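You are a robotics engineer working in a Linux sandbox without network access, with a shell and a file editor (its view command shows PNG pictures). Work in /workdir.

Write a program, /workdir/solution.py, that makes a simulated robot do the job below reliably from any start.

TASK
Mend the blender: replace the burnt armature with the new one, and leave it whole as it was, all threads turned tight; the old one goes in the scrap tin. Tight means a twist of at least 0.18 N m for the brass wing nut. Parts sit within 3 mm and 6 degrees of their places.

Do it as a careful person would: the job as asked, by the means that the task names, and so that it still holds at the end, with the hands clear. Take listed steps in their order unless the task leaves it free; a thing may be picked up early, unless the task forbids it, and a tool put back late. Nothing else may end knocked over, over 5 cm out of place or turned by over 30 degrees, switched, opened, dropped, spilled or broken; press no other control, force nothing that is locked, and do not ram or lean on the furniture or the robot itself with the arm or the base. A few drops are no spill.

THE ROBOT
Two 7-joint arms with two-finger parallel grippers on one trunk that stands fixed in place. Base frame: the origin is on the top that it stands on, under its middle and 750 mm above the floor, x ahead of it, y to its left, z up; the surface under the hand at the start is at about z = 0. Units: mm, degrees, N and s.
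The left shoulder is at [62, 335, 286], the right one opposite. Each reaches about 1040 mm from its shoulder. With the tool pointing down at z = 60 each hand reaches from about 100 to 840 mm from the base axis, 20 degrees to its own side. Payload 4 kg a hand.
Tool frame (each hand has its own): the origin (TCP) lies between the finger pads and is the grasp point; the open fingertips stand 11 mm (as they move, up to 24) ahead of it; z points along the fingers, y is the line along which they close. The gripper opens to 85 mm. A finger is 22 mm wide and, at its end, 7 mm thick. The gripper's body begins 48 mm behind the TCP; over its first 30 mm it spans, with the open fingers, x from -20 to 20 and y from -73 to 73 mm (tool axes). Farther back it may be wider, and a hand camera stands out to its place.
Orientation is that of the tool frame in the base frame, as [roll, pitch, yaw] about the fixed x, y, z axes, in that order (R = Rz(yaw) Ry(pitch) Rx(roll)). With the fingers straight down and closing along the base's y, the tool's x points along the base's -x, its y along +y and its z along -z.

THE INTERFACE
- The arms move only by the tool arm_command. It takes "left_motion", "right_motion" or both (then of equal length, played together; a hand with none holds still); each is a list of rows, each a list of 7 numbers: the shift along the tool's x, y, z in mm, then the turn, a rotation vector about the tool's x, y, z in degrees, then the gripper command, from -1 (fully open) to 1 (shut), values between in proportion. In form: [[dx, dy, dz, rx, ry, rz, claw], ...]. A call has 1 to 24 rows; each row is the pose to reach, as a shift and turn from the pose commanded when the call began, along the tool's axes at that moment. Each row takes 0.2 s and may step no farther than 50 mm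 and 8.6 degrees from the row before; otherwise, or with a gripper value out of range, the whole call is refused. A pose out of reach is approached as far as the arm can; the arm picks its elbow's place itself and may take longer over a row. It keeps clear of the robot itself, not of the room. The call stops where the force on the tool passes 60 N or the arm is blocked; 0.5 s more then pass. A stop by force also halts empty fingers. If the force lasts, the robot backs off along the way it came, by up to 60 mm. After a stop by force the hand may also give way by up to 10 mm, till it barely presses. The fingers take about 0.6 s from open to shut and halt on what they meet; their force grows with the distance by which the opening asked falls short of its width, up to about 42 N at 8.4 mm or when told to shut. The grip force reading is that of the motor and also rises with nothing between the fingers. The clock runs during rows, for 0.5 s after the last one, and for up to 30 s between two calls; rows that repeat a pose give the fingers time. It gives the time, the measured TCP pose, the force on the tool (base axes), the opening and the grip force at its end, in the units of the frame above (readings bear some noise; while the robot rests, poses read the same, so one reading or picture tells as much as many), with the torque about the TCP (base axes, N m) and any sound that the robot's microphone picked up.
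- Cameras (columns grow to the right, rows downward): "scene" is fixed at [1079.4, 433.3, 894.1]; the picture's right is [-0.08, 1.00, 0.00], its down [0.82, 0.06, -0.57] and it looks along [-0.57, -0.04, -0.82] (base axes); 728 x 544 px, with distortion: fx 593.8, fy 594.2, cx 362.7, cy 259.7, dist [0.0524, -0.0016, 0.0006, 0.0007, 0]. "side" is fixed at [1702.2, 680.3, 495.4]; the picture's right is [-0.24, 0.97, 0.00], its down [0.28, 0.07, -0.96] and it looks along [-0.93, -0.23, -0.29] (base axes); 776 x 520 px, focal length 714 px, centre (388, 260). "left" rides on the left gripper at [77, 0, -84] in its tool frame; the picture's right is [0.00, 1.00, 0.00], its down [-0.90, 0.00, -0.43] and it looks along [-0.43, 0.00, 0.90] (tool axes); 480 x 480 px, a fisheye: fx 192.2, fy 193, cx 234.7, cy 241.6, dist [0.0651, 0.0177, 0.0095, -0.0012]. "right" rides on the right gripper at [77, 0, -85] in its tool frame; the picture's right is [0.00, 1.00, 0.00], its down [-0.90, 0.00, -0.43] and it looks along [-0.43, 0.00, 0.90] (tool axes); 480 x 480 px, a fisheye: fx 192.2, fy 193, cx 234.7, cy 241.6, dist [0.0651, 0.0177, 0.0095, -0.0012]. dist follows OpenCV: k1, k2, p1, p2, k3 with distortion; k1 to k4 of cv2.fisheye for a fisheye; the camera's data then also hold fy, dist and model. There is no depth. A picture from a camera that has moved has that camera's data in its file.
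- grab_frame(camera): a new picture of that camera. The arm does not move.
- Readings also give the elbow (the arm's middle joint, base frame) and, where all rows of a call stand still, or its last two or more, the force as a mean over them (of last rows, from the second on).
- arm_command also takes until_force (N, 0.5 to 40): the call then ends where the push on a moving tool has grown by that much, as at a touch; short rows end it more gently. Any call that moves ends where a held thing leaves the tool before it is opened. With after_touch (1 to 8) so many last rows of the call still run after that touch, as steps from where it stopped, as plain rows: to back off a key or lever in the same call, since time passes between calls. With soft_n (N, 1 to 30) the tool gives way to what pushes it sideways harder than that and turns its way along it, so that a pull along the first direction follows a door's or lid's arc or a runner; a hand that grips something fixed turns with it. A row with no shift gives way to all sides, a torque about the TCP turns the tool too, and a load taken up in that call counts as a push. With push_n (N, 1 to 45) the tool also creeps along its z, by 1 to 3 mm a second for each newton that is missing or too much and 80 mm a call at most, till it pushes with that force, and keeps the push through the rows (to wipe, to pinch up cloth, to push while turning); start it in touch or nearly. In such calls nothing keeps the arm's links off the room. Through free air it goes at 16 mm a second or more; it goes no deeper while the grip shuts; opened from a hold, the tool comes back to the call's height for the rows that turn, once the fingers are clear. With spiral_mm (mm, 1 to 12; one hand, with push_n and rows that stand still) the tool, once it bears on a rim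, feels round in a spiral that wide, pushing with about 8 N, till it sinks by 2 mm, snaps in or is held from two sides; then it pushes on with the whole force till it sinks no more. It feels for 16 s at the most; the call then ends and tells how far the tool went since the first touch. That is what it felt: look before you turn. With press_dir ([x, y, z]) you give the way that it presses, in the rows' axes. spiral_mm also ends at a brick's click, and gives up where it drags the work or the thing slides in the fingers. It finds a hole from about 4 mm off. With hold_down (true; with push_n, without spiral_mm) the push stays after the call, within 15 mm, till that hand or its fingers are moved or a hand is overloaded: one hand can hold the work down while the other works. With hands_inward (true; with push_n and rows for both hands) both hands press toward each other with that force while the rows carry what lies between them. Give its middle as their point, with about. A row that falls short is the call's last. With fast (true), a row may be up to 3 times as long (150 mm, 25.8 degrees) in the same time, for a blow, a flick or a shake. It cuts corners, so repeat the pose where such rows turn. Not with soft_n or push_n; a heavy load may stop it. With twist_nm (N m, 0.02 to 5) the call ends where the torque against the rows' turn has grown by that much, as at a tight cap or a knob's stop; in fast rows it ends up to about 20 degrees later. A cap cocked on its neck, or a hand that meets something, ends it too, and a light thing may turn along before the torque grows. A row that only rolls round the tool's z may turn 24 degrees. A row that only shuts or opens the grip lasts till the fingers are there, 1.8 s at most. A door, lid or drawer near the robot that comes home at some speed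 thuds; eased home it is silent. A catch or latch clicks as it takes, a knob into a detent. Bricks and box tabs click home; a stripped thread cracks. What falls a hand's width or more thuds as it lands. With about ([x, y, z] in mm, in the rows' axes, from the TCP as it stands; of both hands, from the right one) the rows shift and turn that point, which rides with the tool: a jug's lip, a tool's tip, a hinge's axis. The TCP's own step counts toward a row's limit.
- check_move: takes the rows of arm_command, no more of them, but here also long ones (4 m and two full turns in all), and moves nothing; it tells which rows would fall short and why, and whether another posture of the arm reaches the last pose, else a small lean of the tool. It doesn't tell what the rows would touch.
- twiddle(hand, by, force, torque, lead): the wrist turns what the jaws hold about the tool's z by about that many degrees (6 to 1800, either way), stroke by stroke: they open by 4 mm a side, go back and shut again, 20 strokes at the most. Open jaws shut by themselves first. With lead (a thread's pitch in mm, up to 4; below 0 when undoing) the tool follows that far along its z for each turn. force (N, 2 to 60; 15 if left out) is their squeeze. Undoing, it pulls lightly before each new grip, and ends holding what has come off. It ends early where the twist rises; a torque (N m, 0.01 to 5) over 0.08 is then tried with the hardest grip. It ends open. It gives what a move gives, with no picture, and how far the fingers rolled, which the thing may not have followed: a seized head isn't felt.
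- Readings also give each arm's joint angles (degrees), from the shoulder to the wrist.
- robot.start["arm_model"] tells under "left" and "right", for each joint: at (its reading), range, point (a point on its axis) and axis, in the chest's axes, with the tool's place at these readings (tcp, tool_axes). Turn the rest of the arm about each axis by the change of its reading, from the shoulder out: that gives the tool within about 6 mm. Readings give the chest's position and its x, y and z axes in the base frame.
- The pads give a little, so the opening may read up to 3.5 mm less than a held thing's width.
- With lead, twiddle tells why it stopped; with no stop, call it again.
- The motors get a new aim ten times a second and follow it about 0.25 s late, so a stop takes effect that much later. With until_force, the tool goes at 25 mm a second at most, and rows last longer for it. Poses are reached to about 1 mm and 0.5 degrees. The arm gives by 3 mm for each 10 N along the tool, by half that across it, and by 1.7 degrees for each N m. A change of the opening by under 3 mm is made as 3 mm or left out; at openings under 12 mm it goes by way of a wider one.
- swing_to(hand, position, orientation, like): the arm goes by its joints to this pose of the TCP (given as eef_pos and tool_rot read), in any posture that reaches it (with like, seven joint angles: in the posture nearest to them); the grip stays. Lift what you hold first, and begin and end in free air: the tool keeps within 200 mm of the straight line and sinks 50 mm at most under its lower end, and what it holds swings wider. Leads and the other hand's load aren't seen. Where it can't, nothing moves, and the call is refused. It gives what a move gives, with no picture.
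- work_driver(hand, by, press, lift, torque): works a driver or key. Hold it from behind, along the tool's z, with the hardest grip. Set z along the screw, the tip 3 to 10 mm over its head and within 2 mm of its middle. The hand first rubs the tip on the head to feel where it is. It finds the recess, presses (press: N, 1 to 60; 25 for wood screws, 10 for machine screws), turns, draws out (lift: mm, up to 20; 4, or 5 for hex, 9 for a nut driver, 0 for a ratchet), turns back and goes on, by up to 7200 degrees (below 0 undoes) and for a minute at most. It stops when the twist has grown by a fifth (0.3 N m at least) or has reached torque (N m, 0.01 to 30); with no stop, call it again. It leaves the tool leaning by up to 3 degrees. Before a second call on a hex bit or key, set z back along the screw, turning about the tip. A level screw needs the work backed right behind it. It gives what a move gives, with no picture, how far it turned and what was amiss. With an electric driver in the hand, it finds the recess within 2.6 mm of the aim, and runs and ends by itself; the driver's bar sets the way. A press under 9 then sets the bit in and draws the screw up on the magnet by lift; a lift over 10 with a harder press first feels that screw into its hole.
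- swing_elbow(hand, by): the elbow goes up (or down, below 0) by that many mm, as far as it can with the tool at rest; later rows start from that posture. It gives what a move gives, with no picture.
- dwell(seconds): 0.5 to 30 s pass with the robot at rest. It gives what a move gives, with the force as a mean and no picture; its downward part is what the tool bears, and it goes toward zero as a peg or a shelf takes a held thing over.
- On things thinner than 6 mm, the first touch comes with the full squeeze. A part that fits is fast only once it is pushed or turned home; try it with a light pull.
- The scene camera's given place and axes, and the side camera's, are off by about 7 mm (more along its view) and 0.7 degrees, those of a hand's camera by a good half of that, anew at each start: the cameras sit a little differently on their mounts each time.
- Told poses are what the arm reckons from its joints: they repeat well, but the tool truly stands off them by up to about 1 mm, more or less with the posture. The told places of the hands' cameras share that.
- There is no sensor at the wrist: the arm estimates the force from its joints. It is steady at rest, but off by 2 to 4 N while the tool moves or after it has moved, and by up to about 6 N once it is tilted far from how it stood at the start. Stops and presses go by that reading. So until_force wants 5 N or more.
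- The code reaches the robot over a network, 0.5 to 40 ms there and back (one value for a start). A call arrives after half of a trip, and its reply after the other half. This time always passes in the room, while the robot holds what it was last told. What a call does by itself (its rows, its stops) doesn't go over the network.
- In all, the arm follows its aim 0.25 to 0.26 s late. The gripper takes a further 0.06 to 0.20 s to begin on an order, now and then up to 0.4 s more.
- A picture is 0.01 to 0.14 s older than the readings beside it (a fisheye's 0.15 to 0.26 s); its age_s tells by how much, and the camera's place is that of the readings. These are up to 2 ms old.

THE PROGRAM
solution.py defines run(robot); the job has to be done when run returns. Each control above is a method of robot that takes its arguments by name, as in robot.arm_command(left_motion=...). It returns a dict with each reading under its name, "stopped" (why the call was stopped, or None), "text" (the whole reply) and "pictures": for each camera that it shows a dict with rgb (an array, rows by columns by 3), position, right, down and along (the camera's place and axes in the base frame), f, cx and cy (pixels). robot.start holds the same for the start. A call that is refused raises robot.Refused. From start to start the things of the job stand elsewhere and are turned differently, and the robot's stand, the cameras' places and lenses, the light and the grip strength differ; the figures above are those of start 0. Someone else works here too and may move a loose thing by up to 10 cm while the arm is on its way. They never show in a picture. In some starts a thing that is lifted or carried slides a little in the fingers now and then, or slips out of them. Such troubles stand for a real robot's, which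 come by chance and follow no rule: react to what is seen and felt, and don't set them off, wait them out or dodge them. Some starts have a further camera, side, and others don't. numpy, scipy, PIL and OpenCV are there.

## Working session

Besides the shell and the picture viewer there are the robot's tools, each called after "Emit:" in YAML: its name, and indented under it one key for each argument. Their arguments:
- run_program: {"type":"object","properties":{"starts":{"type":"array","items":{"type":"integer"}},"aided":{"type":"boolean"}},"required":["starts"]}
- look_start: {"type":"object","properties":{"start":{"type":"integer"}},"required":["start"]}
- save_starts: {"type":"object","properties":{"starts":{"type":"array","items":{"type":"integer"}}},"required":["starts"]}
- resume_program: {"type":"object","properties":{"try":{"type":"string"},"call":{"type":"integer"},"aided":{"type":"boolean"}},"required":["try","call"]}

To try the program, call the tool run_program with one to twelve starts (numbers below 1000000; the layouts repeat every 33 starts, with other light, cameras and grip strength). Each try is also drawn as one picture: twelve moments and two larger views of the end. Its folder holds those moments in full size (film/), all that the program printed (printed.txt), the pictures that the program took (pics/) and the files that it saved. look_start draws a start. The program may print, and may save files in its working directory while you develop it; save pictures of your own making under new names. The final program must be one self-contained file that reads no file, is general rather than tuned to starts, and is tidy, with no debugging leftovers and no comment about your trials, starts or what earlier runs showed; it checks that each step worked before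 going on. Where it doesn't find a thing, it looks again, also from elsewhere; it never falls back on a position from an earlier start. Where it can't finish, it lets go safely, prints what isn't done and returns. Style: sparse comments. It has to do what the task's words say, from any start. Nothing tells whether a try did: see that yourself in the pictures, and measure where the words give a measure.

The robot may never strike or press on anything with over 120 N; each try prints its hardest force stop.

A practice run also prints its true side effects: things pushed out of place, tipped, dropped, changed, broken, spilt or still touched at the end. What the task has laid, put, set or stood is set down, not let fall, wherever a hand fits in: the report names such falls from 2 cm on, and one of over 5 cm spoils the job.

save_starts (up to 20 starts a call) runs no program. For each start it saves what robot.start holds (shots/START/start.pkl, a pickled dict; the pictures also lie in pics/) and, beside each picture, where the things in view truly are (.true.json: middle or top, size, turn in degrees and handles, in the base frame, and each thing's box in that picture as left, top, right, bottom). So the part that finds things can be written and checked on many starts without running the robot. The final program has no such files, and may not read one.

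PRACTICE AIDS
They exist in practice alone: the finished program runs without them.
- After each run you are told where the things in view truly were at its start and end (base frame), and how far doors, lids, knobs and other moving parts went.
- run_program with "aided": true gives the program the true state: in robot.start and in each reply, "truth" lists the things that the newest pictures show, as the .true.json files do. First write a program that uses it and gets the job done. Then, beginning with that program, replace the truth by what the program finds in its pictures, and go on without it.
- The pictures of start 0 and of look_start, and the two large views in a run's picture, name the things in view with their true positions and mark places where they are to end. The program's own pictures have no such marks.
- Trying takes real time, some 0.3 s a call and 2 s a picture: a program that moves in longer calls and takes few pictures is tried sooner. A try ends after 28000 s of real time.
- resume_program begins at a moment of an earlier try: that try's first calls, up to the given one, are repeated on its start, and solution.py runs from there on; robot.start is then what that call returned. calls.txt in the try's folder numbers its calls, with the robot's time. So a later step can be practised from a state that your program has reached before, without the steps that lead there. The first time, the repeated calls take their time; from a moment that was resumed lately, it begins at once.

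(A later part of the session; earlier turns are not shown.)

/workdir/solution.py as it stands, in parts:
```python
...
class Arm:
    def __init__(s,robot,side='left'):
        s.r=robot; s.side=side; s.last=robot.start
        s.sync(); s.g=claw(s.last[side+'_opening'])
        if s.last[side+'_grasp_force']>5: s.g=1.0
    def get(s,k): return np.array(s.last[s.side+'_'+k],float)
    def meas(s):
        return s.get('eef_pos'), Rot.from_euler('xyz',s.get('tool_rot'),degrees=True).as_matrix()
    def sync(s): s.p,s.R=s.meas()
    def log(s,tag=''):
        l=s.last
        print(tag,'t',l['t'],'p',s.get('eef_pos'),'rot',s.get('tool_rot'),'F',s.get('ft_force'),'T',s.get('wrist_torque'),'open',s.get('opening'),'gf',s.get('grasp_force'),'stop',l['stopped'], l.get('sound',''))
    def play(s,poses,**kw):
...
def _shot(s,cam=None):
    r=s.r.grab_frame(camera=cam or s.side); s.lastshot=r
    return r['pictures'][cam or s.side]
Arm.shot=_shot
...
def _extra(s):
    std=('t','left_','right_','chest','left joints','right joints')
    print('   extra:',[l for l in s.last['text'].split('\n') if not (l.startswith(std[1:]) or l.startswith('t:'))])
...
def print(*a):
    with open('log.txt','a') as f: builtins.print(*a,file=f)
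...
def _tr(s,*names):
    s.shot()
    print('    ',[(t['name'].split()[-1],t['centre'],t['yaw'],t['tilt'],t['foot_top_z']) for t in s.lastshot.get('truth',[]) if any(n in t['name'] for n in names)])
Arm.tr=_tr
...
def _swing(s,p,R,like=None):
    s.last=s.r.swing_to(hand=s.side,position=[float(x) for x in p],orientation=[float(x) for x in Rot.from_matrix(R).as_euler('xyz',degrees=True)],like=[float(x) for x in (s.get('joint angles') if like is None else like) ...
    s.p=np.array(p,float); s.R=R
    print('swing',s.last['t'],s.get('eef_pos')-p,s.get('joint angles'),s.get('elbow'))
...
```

```bash
cd /workdir; D=$(ls -d runs/* | tail -1); cat $D/log.txt | sed "s/'stops so far: 2, the hardest at 60 N'//; s/, ('nut', .535.0.*//" | cut -c1-190; tail -1 $D/calls.txt
```

```text
pull 647.5 p [619.2 517.8 156.1] yaw 31.4 F [ 2.8  0.9 -5.6] Tz 0.22 w 12.8 []
turn 660.4 p [618.9 518.  155.1] yaw 8.7 F [ 0.3 -0.6  1.6] Tz 0.14 w 12.8 []
turn 670.9 p [618.9 518.1 155.1] yaw 8.3 F [-3.  -2.7  0.8] Tz 0.07 w 12.8 []
turn 681.4 p [618.6 518.  155. ] yaw 8.4 F [ 0.2 -1.3  0.1] Tz -0.03 w 12.8 []
turn 691.6 p [618.9 518.  154.9] yaw 8.8 F [-0.1 -1.6  2. ] Tz -0.07 w 12.8 []
turn 703.1 p [619.3 518.1 155. ] yaw 8.7 F [ 1.2 -1.2  0.2] Tz -0.01 w 12.8 []
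turn 713.5 p [619.  518.2 155.1] yaw 8.5 F [ 1.1 -1.3  1.1] Tz 0.08 w 12.8 []
turn 723.6 p [618.9 518.1 155.5] yaw 8.3 F [-1.7 -2.5  2.2] Tz 0.09 w 12.8 []
turn 734.2 p [618.9 518.  155.3] yaw 8.7 F [ 0.  -1.7 -0.2] Tz 0.26 w 12.8 []
turn 744.6 p [618.8 517.9 155.5] yaw 8.5 F [-0.9 -1.2  0.2] Tz -0.14 w 12.8 []
turn 754.7 p [618.8 518.5 160.5] yaw 8.8 F [-3.5 -1.1  8.4] Tz -0.24 w 3.2 []
     [('nut', [619.0, 518.0, 132.0], 9.0, 0, [124.0, 140.0])
     [('nut', [619.0, 518.0, 132.0], 9.0, 0, [124.0, 140.0])
turn 778.1 p [619.3 518.2 160.6] yaw 7.6 F [0.3 0.2 0.6] Tz -0.02 w 3.6 [, 'stopped in row 14 (left hand): the torque grew by the amount asked; the commanded pose is now the measured one']
     [('nut', [619.0, 518.0, 132.0], -172.0, 0, [124.0, 139.0])
rest 779.4 p [619.3 518.2 160.6] yaw 7.7 F [ 0.  -0.8  0.8] Tz -0.01 w 3.6 []
tighten 780.6 p [619.2 518.2 160.6] yaw 5.8 F [-0.1 -1.3  1.2] Tz 0.48 w 4.0 []
tighten 781.7 p [619.2 518.2 160.6] yaw 2.8 F [-0.1 -0.7  1.4] Tz 0.53 w 4.0 []
tighten 782.8 p [619.2 518.2 160.6] yaw -0.1 F [ 1.1 -1.2  1.4] Tz 0.52 w 4.0 []
     [('nut', [619.0, 518.0, 132.0], -178.0, 0, [124.0, 139.0])
tighten 784.0 p [619.2 518.2 160.6] yaw -3.3 F [1. 0. 1.] Tz 0.57 w 4.4 []
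tighten 785.1 p [619.2 518.2 160.6] yaw -6.1 F [0.8 0.7 1.2] Tz 0.56 w 4.4 []
tighten 786.2 p [619.2 518.2 160.6] yaw -9.2 F [ 0.2 -0.5  1.8] Tz 0.7 w 4.8 []
     [('nut', [619.0, 518.0, 132.0], 175.0, 0, [124.0, 139.0])
tighten 787.4 p [619.2 518.3 160.7] yaw -12.0 F [ 0.4 -1.1  0.9] Tz 0.69 w 5.2 []
tighten 788.5 p [619.2 518.2 160.7] yaw -14.9 F [ 1.1 -1.   2.1] Tz 0.75 w 5.2 []
tighten 789.7 p [619.2 518.2 160.7] yaw -17.9 F [ 0.3 -0.9  1.3] Tz 0.84 w 5.6 []
     [('nut', [619.0, 518.0, 132.0], 168.0, 0, [124.0, 139.0])
tighten 790.8 p [619.2 518.3 160.7] yaw -20.7 F [ 0.1 -0.7  1.6] Tz 0.81 w 6.0 []
tighten 792.0 p [619.1 518.2 160.7] yaw -23.7 F [ 2.6 -1.6  1.2] Tz 0.79 w 6.4 []
tighten 793.1 p [619.1 518.2 160.7] yaw -26.7 F [ 1.7 -1.9  2.6] Tz 0.85 w 7.2 []
     [('nut', [619.0, 518.0, 132.0], 163.0, 0, [124.0, 139.0])
tighten 794.3 p [618.9 518.2 160.7] yaw -29.9 F [ 2.4 -1.2  1.8] Tz 0.84 w 7.6 []
tighten 795.5 p [618.8 518.3 160.7] yaw -32.9 F [ 1.5 -1.7  2.5] Tz 0.87 w 8.0 []
tighten 796.6 p [618.8 518.4 160.7] yaw -35.6 F [1.  0.4 1.6] Tz 0.9 w 8.8 []
     [('nut', [619.0, 518.0, 132.0], 158.0, 0, [124.0, 139.0])
tighten 797.8 p [618.8 518.4 160.7] yaw -38.6 F [-1.3 -1.2  2.5] Tz 0.96 w 9.6 []
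tighten 798.9 p [618.9 518.4 160.7] yaw -41.4 F [ 0.9 -1.2  1.9] Tz 1.01 w 10.0 []
tighten 800.0 p [618.8 518.4 160.7] yaw -44.6 F [ 1.8 -1.1  1.7] Tz 0.94 w 10.4 []
     [('nut', [619.0, 518.0, 132.0], 153.0, 0, [124.0, 139.0])
tighten 801.2 p [618.8 518.5 160.7] yaw -47.5 F [-0.7 -0.7  3.1] Tz 1.02 w 11.2 []
tighten 802.3 p [618.8 518.5 160.7] yaw -50.5 F [-2.  -0.5  4. ] Tz 1.09 w 11.6 []
tighten 803.4 p [618.8 518.4 160.6] yaw -53.5 F [-1.1 -1.   1.9] Tz 1.04 w 12.0 []
     [('nut', [619.0, 518.0, 132.0], 148.0, 0, [124.0, 139.0])
tighten 804.6 p [618.8 518.5 160.6] yaw -56.5 F [ 1.  -2.5  2.3] Tz 1.19 w 12.4 []
tighten 805.7 p [618.7 518.6 160.6] yaw -59.1 F [ 1.  -1.4  0.9] Tz 1.13 w 12.8 []
tighten 806.9 p [618.8 518.5 160.6] yaw -62.4 F [-2.9 -1.6  1.7] Tz 1.09 w 14.0 []
     [('nut', [619.0, 518.0, 132.0], 143.0, 0, [124.0, 139.0])
tighten 808.0 p [618.8 518.6 160.6] yaw -65.0 F [-0.2 -1.   1.1] Tz 1.13 w 14.0 []
tighten 809.1 p [618.8 518.5 160.6] yaw -68.1 F [ 0.8 -0.6  1.5] Tz 1.12 w 14.4 []
tighten 810.3 p [618.7 518.6 160.6] yaw -71.1 F [ 0.5 -1.1  2.5] Tz 1.22 w 14.8 []
     [('nut', [619.0, 518.0, 132.0], 137.0, 0, [124.0, 139.0])
tighten 811.4 p [618.7 518.7 160.5] yaw -73.9 F [-1.8 -0.4  1.5] Tz 1.16 w 15.6 []
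tighten 812.6 p [618.8 518.7 160.5] yaw -76.9 F [ 1.2 -2.   2.4] Tz 1.34 w 15.9 []
tighten 813.7 p [618.8 518.7 160.5] yaw -80.1 F [ 1.3 -1.5  1.4] Tz 1.23 w 15.9 []
     [('nut', [619.0, 518.0, 132.0], 130.0, 0, [124.0, 139.0])
593 813.7 s grab_frame
```

```bash
cd /workdir; cat > dev/aided.py <<'EOF'
import numpy as np, cv2, pickle, builtins
from scipy.spatial.transform import Rotation as Rot
np.set_printoptions(suppress=True,precision=1,linewidth=200)
def log(*a):
    with open('log.txt','a') as f: builtins.print(*a,file=f)
Z=np.array([0,0,1.])
def pol(a): return np.array([np.cos(np.radians(a)),np.sin(np.radians(a)),0])
def down(yaw,lean=(0,0,0)): return Rot.from_rotvec(lean,degrees=True).as_matrix()@Rot.from_euler('z',yaw,degrees=True).as_matrix()@np.diag([-1.,1,-1])
def claw(w): return float(np.clip(1-2*w/85.,-1,1))
M=np.array([595,494,0.]); U=pol(45); V=pol(135)
def P(u,v,z): return M+U*u+V*v+Z*z
NAMES=('armature','fan','bracket','slinger','coupler','nut','block','tin','leaflet')
class Lost(Exception): pass
class Arm:
    def __init__(s,robot):
        s.r=robot; s.last=robot.start; s.p,s.R=s.meas(); s.yaw=0; s.lean=np.zeros(3); s.w=85; s.rec=[]; s.held=None; s.prev={}; s.calls=[]
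    def get(s,k): return np.array(s.last['left_'+k],float)
    def meas(s): return s.get('eef_pos'), Rot.from_euler('xyz',s.get('tool_rot'),degrees=True).as_matrix()
    def log(s,tag):
        log(tag,s.last['t'],s.get('eef_pos'),'F',s.get('ft_force'),'Tz',s.get('wrist_torque')[2],'w',s.get('opening'),'gf',s.get('grasp_force'),(s.last['stopped'] or '')[28:60])
    def seg(s,cur,p=None,yaw=None,w=None,lean=None,step=25,astep=8,hold=0):
        p0,y0,l0,w0=cur
        p=p0 if p is None else np.array(p,float); yaw=y0 if yaw is None else yaw; lean=l0 if lean is None else np.array(lean,float); w=w0 if w is None else w
        n=max(1,int(np.ceil(max(np.linalg.norm(p-p0)/step,(abs(yaw-y0)+np.linalg.norm(lean-l0))/astep)-1e-6)))
        o=[(p0+(p-p0)*k/n,y0+(yaw-y0)*k/n,l0+(lean-l0)*k/n,w) for k in range(1,n+1)]
        return o+[o[-1]]*hold
    def path(s,segs,**kw):
        o=[(s.p,s.yaw,s.lean,s.w)]
        for g in segs: o+=s.seg(o[-1],**g)
        o=o[1:]
        for i in range(0,len(o),24):
            ch=o[i:i+24]
            rows=[[*map(float,s.R.T@(p-s.p)),*map(float,Rot.from_matrix(s.R.T@down(y,l)).as_rotvec(degrees=True)),claw(w)] for p,y,l,w in ch]
            s.last=s.r.arm_command(left_motion=rows,**kw)
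            p0=s.p; y0=s.yaw
            s.p,s.yaw,s.lean,s.w=ch[-1]; s.R=down(s.yaw,s.lean)
            st=s.last['stopped']
            s.calls.append({k:v for k,v in s.last.items() if k!='pictures'}|{'cmd':s.p,'yaw':s.yaw,'held':s.held})
            ex=[x for x in s.last['text'].split('\n') if not x.startswith(('t:','left_','right_','chest','left joints','stops so')) and 'as was asked' not in x and 'amount asked' not in x]
            if ex: log('  !!',s.last['t'],ex)
            if st:
                m,Rm=s.meas()
                if 'line' in st:
                    d=(s.p-p0); d/=np.linalg.norm(d)+1e-9; s.p=p0+d*(d@(m-p0))
                else:
                    s.p,s.R=m,Rm
                    y=s.get('tool_rot')[2]+180; mid=(y0+s.yaw)/2; s.yaw=(y-mid+180)%360-180+mid
            if s.held and s.get('opening')<2.5 or (st and 'left the' in st): 
                raise Lost()
            if st: return st
    def move(s,p=None,yaw=None,w=None,lean=None,step=25,astep=8,hold=0,**kw):
        return s.path([dict(p=p,yaw=yaw,w=w,lean=lean,step=step,astep=astep,hold=hold)],**kw)
    def shot(s,tag,cam='left'):
        r=s.r.grab_frame(camera=cam); s.truth=r['truth']
        pic=dict(r['pictures'][cam]); pic['rgb']=cv2.imencode('.png',pic['rgb'])[1]
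        s.rec.append(dict(tag=tag,pic=pic,truth=r['truth'],pose=s.meas(),w=s.get('opening'),q=s.get('joint angles'),t=s.last['t']))
    def find(s,name,near):
        c=[t for t in s.truth if name in t['name']]
        if not c:
            s.shot('extra','scene'); c=[t for t in s.truth if name in t['name']]
        if not c: return None
        return min(c,key=lambda t:np.linalg.norm(np.array(t['centre'])-near))
    def inhand(s,tag):
        s.shot(tag+' '+s.held); t=s.find(s.held,s.p); p,R=s.meas()
        if t: log('   hand',tag,s.held,s.last['t'],R.T@(np.array(t['centre'])-p),'tilt',t['tilt'],'yaw',round((t['yaw']-s.yaw+90)%180-90))
        return t
    def sync(s):
        s.last=s.r.swing_to(hand='left',position=[float(x) for x in s.p],orientation=[float(x) for x in Rot.from_matrix(down(s.yaw)).as_euler('xyz',degrees=True)],like=[float(x) for x in s.get('joint angles')]); s.R=down(s.yaw)
PARTS={'coupler':(143,26.5,48),'slinger':(132.7,25.5,42),'bracket':(84,56,42),'fan':(96,34,34),'nut':(124,26.5,22)}
def park(a,name,c,yaw=-135):
    _,zg,w=PARTS[name]
    a.move(a.p*[1,1,0]+Z*(166+zg),step=6,hold=2); a.inhand('lifted')
    a.move(c+Z*a.p[2],yaw)
    a.move(c+Z*(zg+10),hold=2); a.inhand('low')
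    a.move(c+Z*(zg-3),step=2,until_force=8); a.log('park '+name)
    a.held=None; a.path([dict(w=w),dict(p=c+Z*(zg+35),step=12,hold=2)]); a.shot('parked '+name)
    a.move(c+Z*200)
def lost(a,name):
    a.held=None; a.log('LOST '+name); a.move(hold=8); a.shot('lost '+name); a.shot('lost '+name,'scene'); log('   ->',a.find(name,a.p))
    a.move(w=40); a.move(a.p*[1,1,0]+Z*260,lean=np.zeros(3)); a.move(P(0,0,260),-135,hold=2); a.shot('lostview '+name)
    t=a.find(name,a.p); log('   ->',t)
def pick(a,name,c):
    _,zg,w=PARTS[name]
    a.move(c+Z*200,-135,w=w); a.move(c+Z*(zg+70),hold=2); a.shot('seek '+name)
    t=a.find(name,c)
    if t is None or t['tilt']>10 or np.linalg.norm((t['centre']-c)[:2])>4: log('MOVED',name,c,t)
    if t is None or t['tilt']>10 or abs(t['foot_top_z'][0])>2: return False
    c=np.array(t['centre'])*[1,1,0]
    if abs((c-M)@V)<100 and abs((c-M)@U)<95: return False
    yaw=-135
    if name=='nut': yaw=(t['yaw']-22+225)%180-225
    if name=='bracket': yaw=(t['yaw']+225)%180-225
    a.move(c+Z*(zg+35),yaw,hold=2); a.shot('near '+name)
    a.path([dict(p=c+Z*zg,step=8,hold=1),dict(w=0)]); a.log('grip '+name); a.held=name; a.inhand('gripped')
    a.move(c+Z*(zg+20),hold=2); a.inhand('raised')
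    a.move(c+Z*(166+zg)); return True
def job(a):
    for t in a.r.start['truth']:
        if t['name']=='new armature': N0=np.array(t['centre'])
    a.move(a.p*[1,1,0]+Z*max(a.p[2],340)); a.move(P(0,0,340),-45,hold=2); log(a.get('joint angles'))
    a.last=a.r.swing_elbow(hand='left',by=200); log(a.get('joint angles'),a.get('eef_pos'),a.last['text'][-150:]); a.sync(); a.move(hold=1); a.shot('survey')
    for y in (-135,-225): a.move(yaw=y,astep=22.5,hold=2); a.shot('survey')
    a.move(P(0,0,190),-305,hold=2); a.shot('cal'); log(a.get('joint angles'))
    for y in (-225,-135,-45): a.move(yaw=y,astep=22.5,hold=2); a.shot('cal'); log(a.get('joint angles'))
    slots={'coupler':P(-75,-110,0),'slinger':P(-15,-110,0),34:P(45,-110,0),-34:P(130,-70,0),'bracket':P(138,-10,0),'fan':P(130,50,0)}
    def off(name):
        z0,zg,w=PARTS[name]
        a.move(P(0,0,200),-135,w=w); a.sync(); a.move(hold=1); a.shot('before '+name)
        a.path([dict(p=P(0,0,z0+zg),step=10,hold=1),dict(w=0)]); a.log('grip '+name); a.held=name; a.inhand('gripped')
        if name=='coupler':
            for k in range(3): a.move(a.p+Z*5,step=2); a.log('pull')
        park(a,name,slots[name])
    def nutoff(u):
        a.move(P(u,0,200),-135,w=22); a.sync(); a.move(P(u,0,175),hold=2); a.shot('before nut')
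        for k in range(16):
            z=150.5+.5*k
            a.path([dict(w=22),dict(p=P(u,0,z+17),step=9,hold=1),dict(yaw=-292.5,astep=22.5,hold=1),dict(p=P(u,0,z),step=9,hold=1),dict(w=0)])
            z0=a.get('eef_pos')[2]
            a.move(P(u,0,z+(4 if k>10 else .5)),-112.5,astep=20,hold=1)
            if k in(0,11): a.log('undo')
            if a.get('eef_pos')[2]-z0>2.2: break
        a.log('free %d'%k); a.held='nut'; a.inhand('gripped'); park(a,'nut',slots[u],-112.5)
    def on(name):
        z0,zg,w=PARTS[name]
        if not pick(a,name,slots[name]): a.move(a.p*[1,1,0]+Z*200); return
        a.move(P(0,0,166+zg),-135,hold=2); a.inhand('over')
        a.move(P(0,0,z0+zg-4),step=4,until_force=9); a.log('on '+name)
        if name=='coupler':
            for k in range(12):
                a.move(a.p-Z*2,step=1); a.log('press')
                if a.get('ft_force')[2]>40: break
            a.move(a.get('eef_pos'))
        a.inhand('on'); a.held=None
        a.path([dict(w=w),dict(p=P(0,0,200),step=12,hold=2)]); a.shot('after '+name); log('   =',a.find(name,M)); a.sync()
    def nuton(u):
        if not pick(a,'nut',slots[u]): a.move(a.p*[1,1,0]+Z*200); return
        a.move(P(u,0,a.p[2]),-112.5); a.move(P(u,0,170),hold=2); a.inhand('over')
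        a.move(P(u,0,153),step=2,until_force=8); a.log('on nut'); a.inhand('on'); a.held=None
        for k in range(14):
            z=156.5-.5*k
            if k: a.path([dict(w=22),dict(p=P(u,0,z+17),step=9,hold=1),dict(yaw=-112.5,astep=22.5,hold=1),dict(p=P(u,0,z),step=9,hold=1),dict(w=0)])
            else: a.move(a.p-Z*1.5)
            st=a.move(a.p-Z*.5,-292.5,astep=15 if k<12 else 3,twist_nm=.6 if k<12 else .45)
            if st or k in(0,11): a.log('screw %d %.0f'%(k,a.yaw))
            if st and k>=11: break
            if st: a.move(P(u,0,z-.5),-292.5,astep=8,twist_nm=.6)
        for k in range(3): a.move(yaw=a.yaw-3,astep=1.5); a.log('tight %.0f'%a.yaw)
        a.path([dict(w=22),dict(p=P(u,0,200),step=9,hold=1)]); a.shot('after nut'); log('   =',a.find('nut',P(u,0,130))); a.sync()
    def old():
        a.move(P(0,0,200),-135,w=30); a.sync(); a.move(hold=1); a.shot('before burnt')
        a.path([dict(p=P(0,0,145),step=10,hold=1),dict(w=0)]); a.held='burnt'; a.inhand('gripped')
        a.move(P(0,0,270),step=10,hold=2); a.inhand('lifted')
        T=np.array([771,657,4.])+pol(0)*14; lean=np.cross(Z,pol(180))*32; ax=-down(-135,lean)[:,2]
        a.move(T+ax*123+Z*140-U*70,lean=lean,step=20,astep=4)
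        a.move(T+ax*123+Z*85-pol(180)*10,step=20,hold=2); a.inhand('tin')
        a.move(T+ax*123+Z*10-pol(180)*5,step=8); a.move(a.p-Z*16,step=2,until_force=8); a.log('tin'); a.held=None
        a.path([dict(w=14),dict(w=30,hold=2),dict(p=a.p+ax*60,step=10,hold=2)]); a.shot('tinned'); log('   =',a.find('burnt',M))
        a.move(P(0,0,260),lean=np.zeros(3),hold=2); a.shot('empty')
    def new():
        N=N0*[1,1,0]
        a.move(N+Z*260,-135,w=30,hold=2); a.shot('seek new'); t=a.find('new',N)
        if np.linalg.norm(t['centre']-N0)>2: log('MOVED',N0,t)
        N=np.array(t['centre'])*[1,1,0]
        a.move(N+Z*180,-225,hold=2); a.shot('near new'); a.move(yaw=-135,astep=22.5,hold=2); a.shot('near new'); t=a.find('new',N)
        if np.linalg.norm(t['centre'][:2]-N[:2])>2: log('MOVED',N,t); N=np.array(t['centre'])*[1,1,0]; a.move(N+Z*180)
        a.path([dict(p=N+Z*133,step=8,hold=1),dict(w=0)]); a.held='new'; a.inhand('gripped')
        a.move(N+Z*160,step=4,hold=2); a.inhand('raised'); a.move(N+Z*270); a.move(P(0,0,270)); a.move(P(0,0,215),step=12,hold=2); a.inhand('over')
        a.move(P(0,0,140),step=4,until_force=10); a.log('in'); a.held=None
        a.path([dict(w=30),dict(p=P(0,0,200),step=12,hold=2)]); a.shot('after new'); log('   =',a.find('new',M)); a.sync()
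    for f,arg in [(off,'coupler'),(off,'slinger'),(nutoff,34),(nutoff,-34),(off,'bracket'),(off,'fan'),(old,None),(new,None),(on,'fan'),(on,'bracket'),(nuton,34),(nuton,-34),(on,'slinger'),(on,'coupler')]:
        try: f(*([] if arg is None else [arg]))
        except Lost: lost(a,a.held or 'nut')
    a.move(P(0,0,280),hold=2); a.shot('end')
def run(robot):
    a=Arm(robot)
    try: job(a)
    finally: pickle.dump((a.rec,a.calls),open('rec.pkl','wb'))
EOF
cp dev/aided.py solution.py
```

```text
(no output)
```

Emit:
run_program:
  starts: [0,1,2]
  aided: true

```text
start 0: the program ran to its end; ended at 802 s after 379 calls; force stops 0; side effects: none; picture: runs/012_start0/film.png
truly, at the start (base frame, mm): new armature middle [430.0, 277.0, 78.0], turned 80.0 degrees; cream cooling fan middle [595.0, 494.0, 106.0], turned 45.0 degrees; top bracket middle [595.0, 494.0, 108.0], turned 45.0 degrees; red water slinger middle [595.0, 494.0, 138.0], turned 45.0 degrees; black jar coupler middle [595.0, 494.0, 155.0], turned 45.0 degrees; brass wing nut middle [571.0, 470.0, 132.0], turned 45.0 degrees; brass wing nut middle [619.0, 518.0, 132.0], turned 45.0 degrees; burnt armature middle [595.0, 494.0, 90.0], turned 45.0 degrees; mixer tray top [771.0, 657.0, 4.0], turned 45.0 degrees; blender leaflet middle [331.0, 659.0, 133.0], turned 37.0 degrees; blender motor frame middle [595.0, 494.0, 69.0], turned 45.0 degrees; wooden armature block middle [430.0, 277.0, 12.0], turned 80.0 degrees
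truly, at the end (base frame, mm): new armature middle [594.0, 492.0, 90.0], turned 79.0 degrees; cream cooling fan middle [594.0, 492.0, 106.0], turned 44.0 degrees; top bracket middle [594.0, 492.0, 108.0], turned 44.0 degrees; red water slinger middle [594.0, 492.0, 138.0], turned 69.0 degrees; black jar coupler middle [595.0, 492.0, 155.0], turned 45.0 degrees; brass wing nut middle [547.0, 443.0, 14.0], turned 73.0 degrees; brass wing nut middle [618.0, 516.0, 132.0], turned -110.0 degrees; burnt armature middle [750.0, 660.0, 53.0], turned 70.0 degrees; mixer tray top [768.0, 658.0, 4.0], turned 44.0 degrees; blender motor frame middle [594.0, 493.0, 69.0], turned 44.0 degrees; scrap tin middle [768.0, 658.0, 40.0], turned 44.0 degrees; blender leaflet middle [331.0, 659.0, 133.0], turned 37.0 degrees; wooden armature block middle [430.0, 277.0, 12.0], turned 80.0 degrees

start 1: the program ran to its end; ended at 681 s after 343 calls; force stops 0; side effects: none; picture: runs/012_start1/film.png
truly, at the start (base frame, mm): new armature middle [322.0, 375.0, 78.0], turned 33.0 degrees; cream cooling fan middle [595.0, 494.0, 106.0], turned 45.0 degrees; top bracket middle [595.0, 494.0, 108.0], turned 45.0 degrees; red water slinger middle [595.0, 494.0, 138.0], turned 45.0 degrees; black jar coupler middle [595.0, 494.0, 155.0], turned 45.0 degrees; brass wing nut middle [571.0, 470.0, 132.0], turned 45.0 degrees; brass wing nut middle [619.0, 518.0, 132.0], turned 45.0 degrees; burnt armature middle [595.0, 494.0, 90.0], turned 45.0 degrees; mixer tray top [771.0, 657.0, 4.0], turned 45.0 degrees; blender leaflet middle [417.0, 726.0, 133.0], turned 42.0 degrees
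truly, at the end (base frame, mm): new armature middle [592.0, 490.0, 90.0], turned 32.0 degrees; cream cooling fan middle [593.0, 490.0, 106.0], turned 45.0 degrees; top bracket middle [592.0, 490.0, 108.0], turned 44.0 degrees; red water slinger middle [624.0, 752.0, 5.0], turned -1.0 degrees; black jar coupler middle [597.0, 495.0, 162.0], turned 45.0 degrees; brass wing nut middle [481.0, 487.0, 6.0], turned 44.0 degrees; brass wing nut middle [785.0, 465.0, 8.0], turned 68.0 degrees; burnt armature middle [751.0, 658.0, 52.0], turned 73.0 degrees; mixer tray top [769.0, 657.0, 4.0], turned 45.0 degrees; blender motor frame middle [592.0, 491.0, 69.0], turned 44.0 degrees; scrap tin middle [769.0, 657.0, 40.0], turned 45.0 degrees; blender leaflet middle [417.0, 726.0, 133.0], turned 42.0 degrees; wooden armature block middle [322.0, 375.0, 12.0], turned 33.0 degrees

start 2: the program ran to its end; ended at 769 s after 375 calls; force stops 0; side effects: none; picture: runs/012_start2/film.png
truly, at the start (base frame, mm): new armature middle [550.0, 286.0, 78.0], turned 78.0 degrees; cream cooling fan middle [595.0, 494.0, 106.0], turned 45.0 degrees; top bracket middle [595.0, 494.0, 108.0], turned 45.0 degrees; red water slinger middle [595.0, 494.0, 138.0], turned 45.0 degrees; black jar coupler middle [595.0, 494.0, 155.0], turned 45.0 degrees; brass wing nut middle [571.0, 470.0, 132.0], turned 45.0 degrees; brass wing nut middle [619.0, 518.0, 132.0], turned 45.0 degrees; burnt armature middle [595.0, 494.0, 90.0], turned 45.0 degrees; mixer tray top [771.0, 657.0, 4.0], turned 45.0 degrees; blender motor frame middle [595.0, 494.0, 69.0], turned 45.0 degrees; wooden armature block middle [550.0, 286.0, 12.0], turned 78.0 degrees; blender leaflet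 middle [440.0, 801.0, 133.0], turned 58.0 degrees
truly, at the end (base frame, mm): new armature middle [594.0, 493.0, 90.0], turned 77.0 degrees; cream cooling fan middle [594.0, 492.0, 106.0], turned 44.0 degrees; top bracket middle [594.0, 493.0, 108.0], turned 44.0 degrees; red water slinger middle [594.0, 492.0, 139.0], turned 45.0 degrees; black jar coupler middle [595.0, 493.0, 156.0], turned 45.0 degrees; brass wing nut middle [537.0, 351.0, 8.0], turned -95.0 degrees; brass wing nut middle [618.0, 516.0, 132.0], turned 68.0 degrees; burnt armature middle [747.0, 654.0, 55.0], turned 40.0 degrees; mixer tray top [770.0, 657.0, 4.0], turned 46.0 degrees; blender motor frame middle [594.0, 492.0, 69.0], turned 44.0 degrees; wooden armature block middle [550.0, 286.0, 12.0], turned 78.0 degrees; scrap tin middle [770.0, 657.0, 40.0], turned 46.0 degrees; blender leaflet middle [440.0, 801.0, 133.0], turned 58.0 degrees
```

```bash
cd /workdir; D=$(ls -d runs/*start0 | tail -1); ls -la $D; cat $D/log.txt | sed "s/'size.*'yaw'/yaw/" | cut -c1-200
```

```text
total 33056
drwxr-xr-x  4 agent agent     4096 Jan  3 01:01 .
drwxr-xr-x 14 agent agent     4096 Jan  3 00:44 ..
-rw-r--r--  1 agent agent     8779 Jan  1  1970 calls.txt
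drwxr-xr-x  2 agent agent     4096 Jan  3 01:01 film
-rw-r--r--  1 agent agent  1398797 Jan  1  1970 film.png
-rw-r--r--  1 agent agent     9247 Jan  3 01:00 log.txt
drwxr-xr-x  2 agent agent    12288 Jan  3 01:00 pics
-rw-r--r--  1 agent agent        0 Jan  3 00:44 printed.txt
-rw-r--r--  1 agent agent 32384506 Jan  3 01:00 rec.pkl
-rw-r--r--  1 agent agent    11402 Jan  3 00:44 solution.py
[   0.5   38.8   43.    51.2  -25.5   97.6 -103. ]
[ -10.1   35.9   16.4   50.6   -9.5   94.6 -112.2] [594.7 494.  339.8] , 96.6, 127.7]
right_elbow: [182.9, -179.0, 659.1]
chest position: [-0.2, -0.1, 285.9]
chest axes: [[1.0, 0.0, 0.0], [0.0, 1.0, 0.0], [0.0, 0.0, 1.0]]
[-46.1  57.5 -71.3  70.2  53.3  85.9 107.8]
[-25.5  40.4 -15.9  71.3  11.   69.8  54.3]
[  9.2  46.8  54.   73.2 -37.3  77.7  -1.6]
[ 16.5  58.6  80.9  73.7 -57.5  90.8 -79.8]
grip coupler 27.9 [594.6 494.1 169.9] F [-0.2  0.7  2.1] Tz 0.03 w 32.8 gf 41.7 
   hand gripped coupler 27.9 [ 0.3  0.4 14.9] tilt 0 yaw 0
pull 29.0 [594.6 493.7 171.9] F [ 1.   1.8 -5.7] Tz -0.11 w 32.8 gf 41.5 
pull 30.2 [595.  493.5 176.2] F [ 0.2  0.8 -7. ] Tz -0.24 w 32.8 gf 41.7 
pull 31.3 [595.1 493.8 185.5] F [1.5 0.4 0.5] Tz -0.18 w 32.8 gf 42.0 
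   hand lifted coupler 32.6 [ 0.1 -0.6 14. ] tilt 0 yaw 0
   hand low coupler 36.7 [ 0.3 -0.7 13.8] tilt 0 yaw 0
park coupler 38.7 [620.1 363.3  26.3] F [-2.  -0.5  6.9] Tz 0.02 w 32.8 gf 41.9 
grip slinger 49.3 [594.8 493.7 158.7] F [-0.8  0.4  1.3] Tz 0.03 w 28.1 gf 41.8 
   hand gripped slinger 49.3 [ 0.4 -0.1 19.7] tilt 0 yaw 0
   hand lifted slinger 51.5 [ 0.2 -0.1 19.3] tilt 0 yaw 0
   hand low slinger 55.4 [ 0.1  0.2 19.6] tilt 0 yaw 0
park slinger 57.3 [662.4 405.5  24.7] F [-0.5 -0.2  3.4] Tz 0.02 w 28.1 gf 42.2 
undo 72.1 [618.6 518.4 151. ] F [-0.4  1.8  1.1] Tz -0.13 w 12.8 gf 41.5 
undo 162.8 [620.8 516.6 163.3] F [-0.6 -0.6  3.4] Tz -0.12 w 12.8 gf 41.6 
free 11 162.8 [620.8 516.6 163.3] F [-0.6 -0.6  3.4] Tz -0.12 w 12.8 gf 41.6 
   hand gripped nut 162.8 [ 0.4  0.  18.3] tilt 0 yaw -22
   hand lifted nut 165.0 [ 0.1 -0.3 18.4] tilt 1 yaw -22
   hand low nut 168.9 [ 0.2 -0.5 18.7] tilt 1 yaw -22
park nut 170.9 [704.9 448.   26.4] F [-1.9 -0.6  5.7] Tz 0.16 w 12.8 gf 42.1 
undo 186.5 [570.9 470.5 151.1] F [-2.4  3.8  1.1] Tz -0.15 w 12.8 gf 42.0 
undo 276.9 [571.5 469.6 161.6] F [1.7 0.2 2.5] Tz -0.16 w 12.8 gf 41.9 
free 11 276.9 [571.5 469.6 161.6] F [1.7 0.2 2.5] Tz -0.16 w 12.8 gf 41.9 
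   hand gripped nut 276.9 [-0.7 -0.3 18.6] tilt 0 yaw -20
   hand lifted nut 279.0 [ 0.   0.1 18.9] tilt 0 yaw -20
   hand low nut 284.4 [-0.6 -0.  18.3] tilt 1 yaw -20
park nut 286.3 [736.6 536.6  26.2] F [-1.8 -1.   5.4] Tz 0.21 w 12.8 gf 41.6 
  !! 291.0 ['left hand out of reach, approached as far as the arm can: row 6 (row 6: joint 4 at its end (1 is at the shoulder); short by 12.0 mm and 0.0 degrees)']
grip bracket 297.9 [594.8 494.  139.6] F [-0.5 -0.4  0.4] Tz -0.03 w 26.0 gf 41.5 
   hand gripped bracket 297.9 [ 0.1  0.3 31.6] tilt 0 yaw 0
   hand lifted bracket 301.7 [-0.  -0.2 31.2] tilt 0 yaw 0
   hand low bracket 306.0 [ 0.5  0.2 31.6] tilt 0 yaw 0
park bracket 308.0 [699.4 584.7  55.7] F [-0.8 -0.3  6.7] Tz -0.01 w 26.0 gf 41.9 
grip fan 318.0 [594.8 494.  130.1] F [-0.1 -0.6  0.6] Tz 0.0 w 16.8 gf 41.3 
   hand gripped fan 318.0 [ 0.2  0.1 24.1] tilt 0 yaw 0
   hand lifted fan 321.3 [-0.  -0.2 23.7] tilt 0 yaw 0
   hand low fan 325.4 [-0.1 -0.3 23.8] tilt 0 yaw 0
park fan 327.4 [651.9 621.8  33.9] F [-0.6 -1.5  5.3] Tz 0.19 w 16.8 gf 41.8 
   hand gripped burnt 338.1 [ 0.5  0.1 55.3] tilt 0 yaw 0
   hand lifted burnt 341.7 [ 0.2  0.  54.9] tilt 0 yaw 0
   hand tin burnt 346.1 [-0.  -0.4 54.6] tilt 32 yaw 5
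tin 351.8 [725.5 657.5 109.1] F [-1.2  1.5 -1.9] Tz -0.11 w 8.0 gf 42.3 : the force on the tool changed 
   = {'name': 'burnt armature', 'centre': [750.0, 660.0, 53.0], yaw: 70.0, 'tilt': 46, 'foot_top_z': [-15.0, 120.0]}
   hand gripped new 370.8 [-0.   0.3 53.9] tilt 0 yaw 35
   hand raised new 373.1 [-0.1 -0.  53.4] tilt 0 yaw 35
   hand over new 380.1 [-0.2 -0.3 54.4] tilt 0 yaw 35
in 384.5 [595.4 493.7 143.8] F [-1.1  0.1  4.7] Tz 0.14 w 8.0 gf 41.9 
   = {'name': 'new armature', 'centre': [595.0, 494.0, 90.0], yaw: 79.0, 'tilt': 0, 'foot_top_z': [22.0, 158.0]}
grip fan 396.2 [652.  621.4  34.3] F [0.6 0.2 1.3] Tz -0.16 w 16.8 gf 41.7 
   hand gripped fan 396.2 [ 0.5 -0.4 24.3] tilt 0 yaw 0
   hand raised fan 397.4 [ 0.2 -0.2 24.8] tilt 0 yaw 0
   hand over fan 401.2 [ 0.4  0.6 24.9] tilt 0 yaw 0
on fan 405.9 [594.7 494.  130. ] F [ 0.2 -0.9  1. ] Tz 0.16 w 16.8 gf 41.7 ): the force on the tool changed
   hand on fan 405.9 [ 0.3  0.2 24. ] tilt 0 yaw 0
   = {'name': 'cream cooling fan', 'centre': [595.0, 494.0, 106.0], yaw: 45.0, 'tilt': 0, 'foot_top_z': [96.0, 115.0]}
grip bracket 417.4 [700.1 584.3  56.7] F [-0.5 -0.3  0.5] Tz -0.04 w 26.0 gf 41.6 
   hand gripped bracket 417.4 [-0.3  0.1 31.7] tilt 0 yaw 0
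   hand raised bracket 418.6 [-0.4  0.3 32.3] tilt 0 yaw 0
   hand over bracket 422.6 [-0.6  0.4 32.3] tilt 0 yaw 0
on bracket 428.0 [595.3 493.7 140.6] F [ 0.7 -1.5  0.5] Tz 0.09 w 26.0 gf 41.6 ): the force on the tool changed
   hand on bracket 428.0 [-0.1 -0.5 31.6] tilt 0 yaw 0
   = {'name': 'top bracket', 'centre': [595.0, 494.0, 108.0], yaw: 45.0, 'tilt': 0, 'foot_top_z': [84.0, 133.0]}
grip nut 438.8 [705.1 447.7  26.8] F [0.6 0.1 0.6] Tz -0.07 w 12.4 gf 41.3 
   hand gripped nut 438.8 [ 0.1 -0.3 18.8] tilt 0 yaw 22
   hand raised nut 439.9 [ 0.1 -0.5 19.3] tilt 0 yaw 22
   hand over nut 445.5 [ 0.1 -0.4 19. ] tilt 0 yaw 22
on nut 447.7 [619.7 518.2 161.7] F [-0.2  0.3  0.4] Tz 0.0 w 12.4 gf 42.1 : the force on the tool changed 
   hand on nut 447.7 [-0.5 -0.6 18.7] tilt 0 yaw 22
screw 0 -292 451.5 [619.3 518.2 160.4] F [0.2 0.2 1.3] Tz -0.15 w 12.8 gf 41.7 
screw 11 -292 546.3 [618.9 518.  151.5] F [-1.   0.5  1.1] Tz -0.11 w 12.8 gf 41.3 
screw 13 -123 575.4 [619.  518.2 151.3] F [-1.1 -1.8  0.4] Tz 0.14 w 12.4 gf 41.9 : the torque grew by the amount 
tight -126 576.3 [619.  518.2 151.3] F [-0.2 -0.8  1.4] Tz 0.39 w 12.4 gf 42.2 
tight -129 577.2 [619.  518.2 151.3] F [ 0.9 -1.2  0.9] Tz 0.51 w 12.4 gf 42.0 
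tight -132 578.2 [619.  518.2 151.3] F [1.5 0.1 0.7] Tz 0.36 w 12.8 gf 41.6 
   = {'name': 'brass wing nut', 'centre': [619.0, 518.0, 132.0], yaw: -109.0, 'tilt': 0, 'foot_top_z': [124.0, 139.0]}
  !! 583.3 ['left hand out of reach, approached as far as the arm can: row 5 (row 5: joint 4 at its end (1 is at the shoulder); short by 6.0 mm and 0.0 degrees)']
grip nut 589.2 [731.5 535.1  26.6] F [0.6 0.6 1. ] Tz -0.1 w 12.8 gf 41.5 
   hand gripped nut 589.2 [ 5.7  0.6 18.6] tilt 0 yaw 20
   hand raised nut 590.4 [ 5.9  0.4 18.8] tilt 0 yaw 20
   hand over nut 595.9 [ 6.   0.2 18.9] tilt 1 yaw 20
on nut 597.7 [565.7 468.6 163.5] F [ 0.4 -0.8  1.4] Tz 0.07 w 12.8 gf 41.7 : the force on the tool changed 
   hand on nut 597.7 [ 5.9 -0.1 18.5] tilt 1 yaw 20
screw 0 -292 601.4 [565.7 469.2 161.8] F [-0.7  0.2  0.8] Tz -0.04 w 12.8 gf 41.5 
  !! 606.5 ['heard: thud']
screw 11 -292 700.2 [570.6 471.3 152.2] F [10.7  4.7  0.8] Tz -0.2 w 5.6 gf 40.6 
tight -296 742.0 [569.9 470.  150.2] F [7.8 3.3 1. ] Tz -0.19 w 5.6 gf 40.9 
tight -298 742.9 [569.9 469.8 150.2] F [7.1 5.  0.2] Tz -0.21 w 5.6 gf 41.1 
tight -302 743.8 [569.8 469.7 150.2] F [ 7.   3.5 -0.4] Tz -0.15 w 5.2 gf 41.0 
   = {'name': 'brass wing nut', 'centre': [618.0, 516.0, 132.0], yaw: -110.0, 'tilt': 0, 'foot_top_z': [124.0, 139.0]}
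grip slinger 758.4 [663.3 406.5  25.6] F [1.7 0.1 1.6] Tz -0.03 w 28.1 gf 41.6 
   hand gripped slinger 758.4 [-0.6  0.1 20.6] tilt 0 yaw 0
   hand raised slinger 759.6 [-0.6 -0.1 19.9] tilt 0 yaw 31
   hand over slinger 763.3 [-1.1 -0.6 19.9] tilt 0 yaw 31
on slinger 765.8 [595.4 493.9 157.8] F [-1.9 -0.6  6.7] Tz -0.19 w 26.0 gf 41.5 
   hand on slinger 765.8 [-1.7 -0.4 19.8] tilt 1 yaw 24
   = {'name': 'red water slinger', 'centre': [594.0, 493.0, 138.0], yaw: 69.0, 'tilt': 0, 'foot_top_z': [133.0, 143.0]}
grip coupler 777.4 [620.5 363.9  26.6] F [0.  1.2 1.5] Tz -0.01 w 32.8 gf 42.0 
   hand gripped coupler 777.4 [-0.3 -0.4 14.6] tilt 0 yaw 0
   hand raised coupler 778.6 [-0.6 -0.5 14.6] tilt 0 yaw 0
   hand over coupler 783.2 [-0.5 -0.1 14.4] tilt 0 yaw 0
on coupler 784.9 [595.6 493.7 181.3] F [0.1 0.5 2.3] Tz -0.07 w 32.8 gf 41.8 : the force on the tool changed 
press 785.9 [595.4 493.5 181.3] F [0.1 1.1 4.8] Tz -0.1 w 32.8 gf 41.8 
press 786.8 [595.6 493.7 181.3] F [-0.2  0.6  8.1] Tz -0.11 w 32.8 gf 41.6 
press 787.7 [595.5 493.7 181. ] F [-0.3 -0.2 10.4] Tz -0.11 w 32.8 gf 41.8 
press 788.6 [595.2 493.3 177.2] F [0.4 0.1 7.9] Tz -0.02 w 32.8 gf 41.6 
press 789.6 [595.6 493.3 177.1] F [-1.8 -0.2 11. ] Tz -0.02 w 32.8 gf 41.6 
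press 790.5 [595.5 493.5 176.4] F [-2.7 -0.4 13.1] Tz -0.02 w 32.8 gf 42.2 
press 791.4 [595.5 493.4 175.4] F [-2.8 -1.1 14.6] Tz -0.04 w 32.8 gf 42.0 
press 792.4 [595.5 493.4 172.3] F [-0.9 -0.6 13.8] Tz -0.03 w 32.8 gf 41.9 
press 793.3 [595.7 493.4 171.2] F [-3.1 -1.5 14.4] Tz -0.01 w 32.8 gf 41.2 
press 794.2 [595.5 493.1 170. ] F [-3.3 -1.7 15.6] Tz 0.0 w 32.8 gf 41.7 
press 795.1 [595.5 493.1 170. ] F [-4.4 -2.2 19.6] Tz 0.0 w 32.8 gf 41.7 
press 796.1 [595.5 493.1 170. ] F [-3.4 -2.2 22.5] Tz 0.01 w 32.8 gf 42.2 
   hand on coupler 796.8 [-0.9  0.2 15. ] tilt 0 yaw 0
   = {'name': 'black jar coupler', 'centre': [595.0, 492.0, 155.0], yaw: 45.0, 'tilt': 0, 'foot_top_z': [143.0, 167.0]}
```

```bash
cd /workdir; cat > dev/ev.py <<'EOF'
import sys,re,numpy as np
for d in sys.argv[1:]:
    print('==',d); prev=None
    for l in open(d+'/log.txt'):
        l=re.sub(r"'size.*'yaw'",'yaw',l.rstrip())
        m=re.match(r'\s+hand (\w+) (\w+) ([\d.]+) \[(.*)\] tilt (\d+) yaw (-?\d+)',l)
        if m:
            v=np.r_[np.array(m[4].split(),float),int(m[5]),int(m[6])]
            if m[1]!='gripped' and prev is not None and (np.abs(v-prev)>[1.5,1.5,1.5,1,3]).any(): print('  slide',m[2],m[1],m[3],prev,'->',v)
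            prev=v
        elif re.search('!!|LOST|MOVED|->',l): print(l[:170])
EOF
python3 dev/ev.py runs/012_start1 runs/012_start2
```

```text
== runs/012_start1
  !! 299.9 ['left hand out of reach, approached as far as the arm can: row 6 (row 6: joint 4 at its end (1 is at the shoulder); short by 12.0 mm and 0.0 degrees)']
  slide burnt tin 354.9 [-0.1  0.2 55.1  1.   0. ] -> [-1.4 -0.1 54.4 31.   4. ]
LOST nut 447.6 [706.2 449.1  46.6] F [-0.1 -1.   0.1] Tz -0.19 w 0.0 gf 26.3
   -> {'name': 'brass wing nut', 'centre': [785.0, 465.0, 8.0], yaw: 68.0, 'tilt': 0, 'foot_top_z': [0.0, 16.0]}
   -> {'name': 'brass wing nut', 'centre': [737.0, 537.0, 8.0], yaw: 46.0, 'tilt': 0, 'foot_top_z': [0.0, 16.0]}
  !! 457.7 ['left hand out of reach, approached as far as the arm can: row 7 (row 7: joint 4 at its end (1 is at the shoulder); short by 7.0 mm and 0.0 degrees)']
  !! 482.6 ['heard: thud']
  !! 649.1 ['heard: thud']
  slide coupler on 676.2 [ 1.3 -0.2 14.6  0.   0. ] -> [-1.2 -0.  11.7 39.   0. ]
== runs/012_start2
  !! 288.3 ['left hand out of reach, approached as far as the arm can: row 6 (row 6: joint 4 at its end (1 is at the shoulder); short by 12.0 mm and 0.0 degrees)']
  slide burnt tin 344.7 [ 0.3 -0.3 55.1  0.   0. ] -> [-2.6 -0.5 55.8 29.   2. ]
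  !! 552.1 ['left hand out of reach, approached as far as the arm can: row 5 (row 5: joint 4 at its end (1 is at the shoulder); short by 6.0 mm and 0.0 degrees)']
  !! 575.8 ['heard: thud']
  slide coupler on 764.6 [ 0.2  0.2 14.2  0.   0. ] -> [-0.2  0.1 14.   4.   0. ]
```

```bash
cd /workdir; grep -n -B4 "LOST" runs/012_start1/log.txt | cut -c1-150; grep -E "screw|tight|free|on nut" runs/012_start2/log.txt | head -12| cut -c1-120; tail -22 runs/012_start2/log.txt | cut -c1-120; python3 -c "
import pickle
rec,calls=pickle.load(open('runs/012_start1/rec.pkl','rb'))
for c in calls:
    if 445<c['t']<456: print(c['t'],c['stopped'],c['left_opening'],[(t['centre'],t['yaw'],t['tilt']) for t in c['truth'] if 'nut' in t['name']])
"
```

```text
70-   hand on bracket 433.4 [-0.4 -0.2 31.8] tilt 0 yaw 0
71-   = {'name': 'top bracket', 'centre': [595.0, 494.0, 108.0], 'size': [86.0, 26.0, 49.0], 'yaw': 45.0, 'tilt': 0, 'foot_top_z': [84.0, 133.0]}
72-grip nut 446.4 [706.1 449.5  27.4] F [-0.7 -2.1 -0.1] Tz 0.01 w 0.0 gf 25.5 
73-   hand gripped nut 446.4 [78.1 19.5 19.1] tilt 0 yaw 43
74:LOST nut 447.6 [706.2 449.1  46.6] F [-0.1 -1.   0.1] Tz -0.19 w 0.0 gf 26.3 
free 11 160.8 [620.8 516.1 163. ] F [ 0.9 -1.6  2. ] Tz 0.11 w 12.9 gf 40.7 
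free 11 274.7 [573.1 468.8 162.9] F [ 0.8 -0.6  2.5] Tz 0.04 w 12.9 gf 40.3 
on nut 442.4 [619.4 518.1 155.5] F [-0.4 -2.6  4.8] Tz 0.06 w 12.9 gf 41.1 
   hand on nut 442.4 [-0.3 -0.3 17.5] tilt 0 yaw 22
screw 0 -292 446.1 [618.8 517.6 155.1] F [-1.4 -0.6  5.9] Tz 0.01 w 12.9 gf 40.7 
screw 11 -292 536.8 [619.1 518.3 150.7] F [-2.4 -3.8 -0.1] Tz 0.15 w 12.9 gf 40.7 
screw 12 -126 544.5 [619.4 518.2 150.5] F [ 0.7 -0.9  0.1] Tz -0.09 w 12.9 gf 40.7 : the torque grew by the amount 
tight -129 545.4 [619.3 518.2 150.5] F [ 0.9 -1.2  0.1] Tz 0.3 w 12.6 gf 40.9 
tight -132 546.3 [619.3 518.2 150.5] F [ 1.3 -1.   0.5] Tz 0.27 w 12.6 gf 40.8 
tight -135 547.2 [619.3 518.2 150.5] F [ 0.5 -1.1 -0.7] Tz 0.29 w 12.6 gf 40.7 
on nut 566.6 [566.2 468.8 162.6] F [ 0.1 -0.8  0.4] Tz 0.09 w 12.9 gf 40.8 : the force on the tool changed 
   hand on nut 566.6 [ 5.5 -0.4 17.6] tilt 0 yaw 20
on slinger 736.5 [595.1 493.2 180.4] F [ 0.9 -0.2  1.5] Tz -0.03 w 28.1 gf 40.7 : the force on the tool changed 
   hand on slinger 736.5 [-0.1  0.1 20.4] tilt 0 yaw 0
   = {'name': 'red water slinger', 'centre': [594.0, 492.0, 138.0], 'size': [28.0, 28.0, 10.0], 'yaw': 46.0, 'tilt': 0, 
grip coupler 746.5 [619.7 364.   26.2] F [-0.1 -0.9  0.9] Tz 0.08 w 32.9 gf 40.7 
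   hand gripped coupler 746.5 [ 0.3  0.2 14.2] tilt 0 yaw 0
   hand raised coupler 747.6 [ 0.1 -0.3 14.1] tilt 0 yaw 0
   hand over coupler 751.4 [ 0.2  0.2 14.2] tilt 0 yaw 0
on coupler 753.1 [595.3 493.5 181.4] F [-0.3 -0.1  0.3] Tz 0.14 w 32.9 gf 40.3 : the force on the tool changed 
press 754.0 [595.3 493.6 181.3] F [-1.  -0.4  3.5] Tz 0.14 w 32.9 gf 40.6 
press 754.9 [595.2 493.6 181.2] F [-1.9 -0.9  6.8] Tz 0.15 w 32.9 gf 40.9 
press 755.8 [595.2 493.5 181.1] F [-2.7 -1.3 10.1] Tz 0.14 w 32.9 gf 40.8 
press 756.7 [595.1 493.4 181. ] F [-3.6 -1.8 13.4] Tz 0.14 w 32.9 gf 40.7 
press 757.6 [595.4 493.4 180.9] F [-4.2 -2.2 16.5] Tz 0.13 w 32.9 gf 41.0 
press 758.5 [595.6 493.5 180.7] F [-4.2 -2.1 17.7] Tz 0.14 w 32.9 gf 40.8 
press 759.4 [594.9 493.2 172. ] F [ 0.5 -1.3  8.5] Tz 0.19 w 32.9 gf 40.6 
press 760.3 [595.1 493.1 171.8] F [-0.5 -1.5 10.5] Tz 0.2 w 32.9 gf 40.9 
press 761.2 [594.9 493.3 170.2] F [-1.9 -2.1 12.2] Tz 0.17 w 32.9 gf 41.3 
press 762.1 [594.9 493.4 170.1] F [-3.  -3.7 15.7] Tz 0.17 w 32.9 gf 40.7 
press 763.0 [594.9 493.4 170.1] F [-3.6 -4.  17.2] Tz 0.17 w 32.9 gf 41.1 
press 763.9 [594.9 493.3 170. ] F [-4.6 -4.5 20.5] Tz 0.17 w 32.9 gf 40.7 
   hand on coupler 764.6 [-0.2  0.1 14. ] tilt 4 yaw 0
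   = {'name': 'black jar coupler', 'centre': [595.0, 493.0, 156.0], 'size': [33.0, 33.0, 24.0], 'yaw': 45.0, 'tilt': 4, 
446.4 None 0.0 [([737.0, 537.0, 8.0], 46.0, 0), ([785.0, 465.0, 8.0], 68.0, 0)]
447.6 None 0.0 [([737.0, 537.0, 8.0], 46.0, 0), ([785.0, 465.0, 8.0], 68.0, 0)]
449.9 None 0.0 [([737.0, 537.0, 8.0], 46.0, 0), ([785.0, 465.0, 8.0], 68.0, 0)]
451.1 None 39.9 [([737.0, 537.0, 8.0], 46.0, 0), ([785.0, 465.0, 8.0], 68.0, 0)]
453.6 None 39.9 [([737.0, 537.0, 8.0], 46.0, 0), ([785.0, 465.0, 8.0], 68.0, 0)]
455.5 None 39.9 [([737.0, 537.0, 8.0], 46.0, 0), ([785.0, 465.0, 8.0], 68.0, 0)]
```

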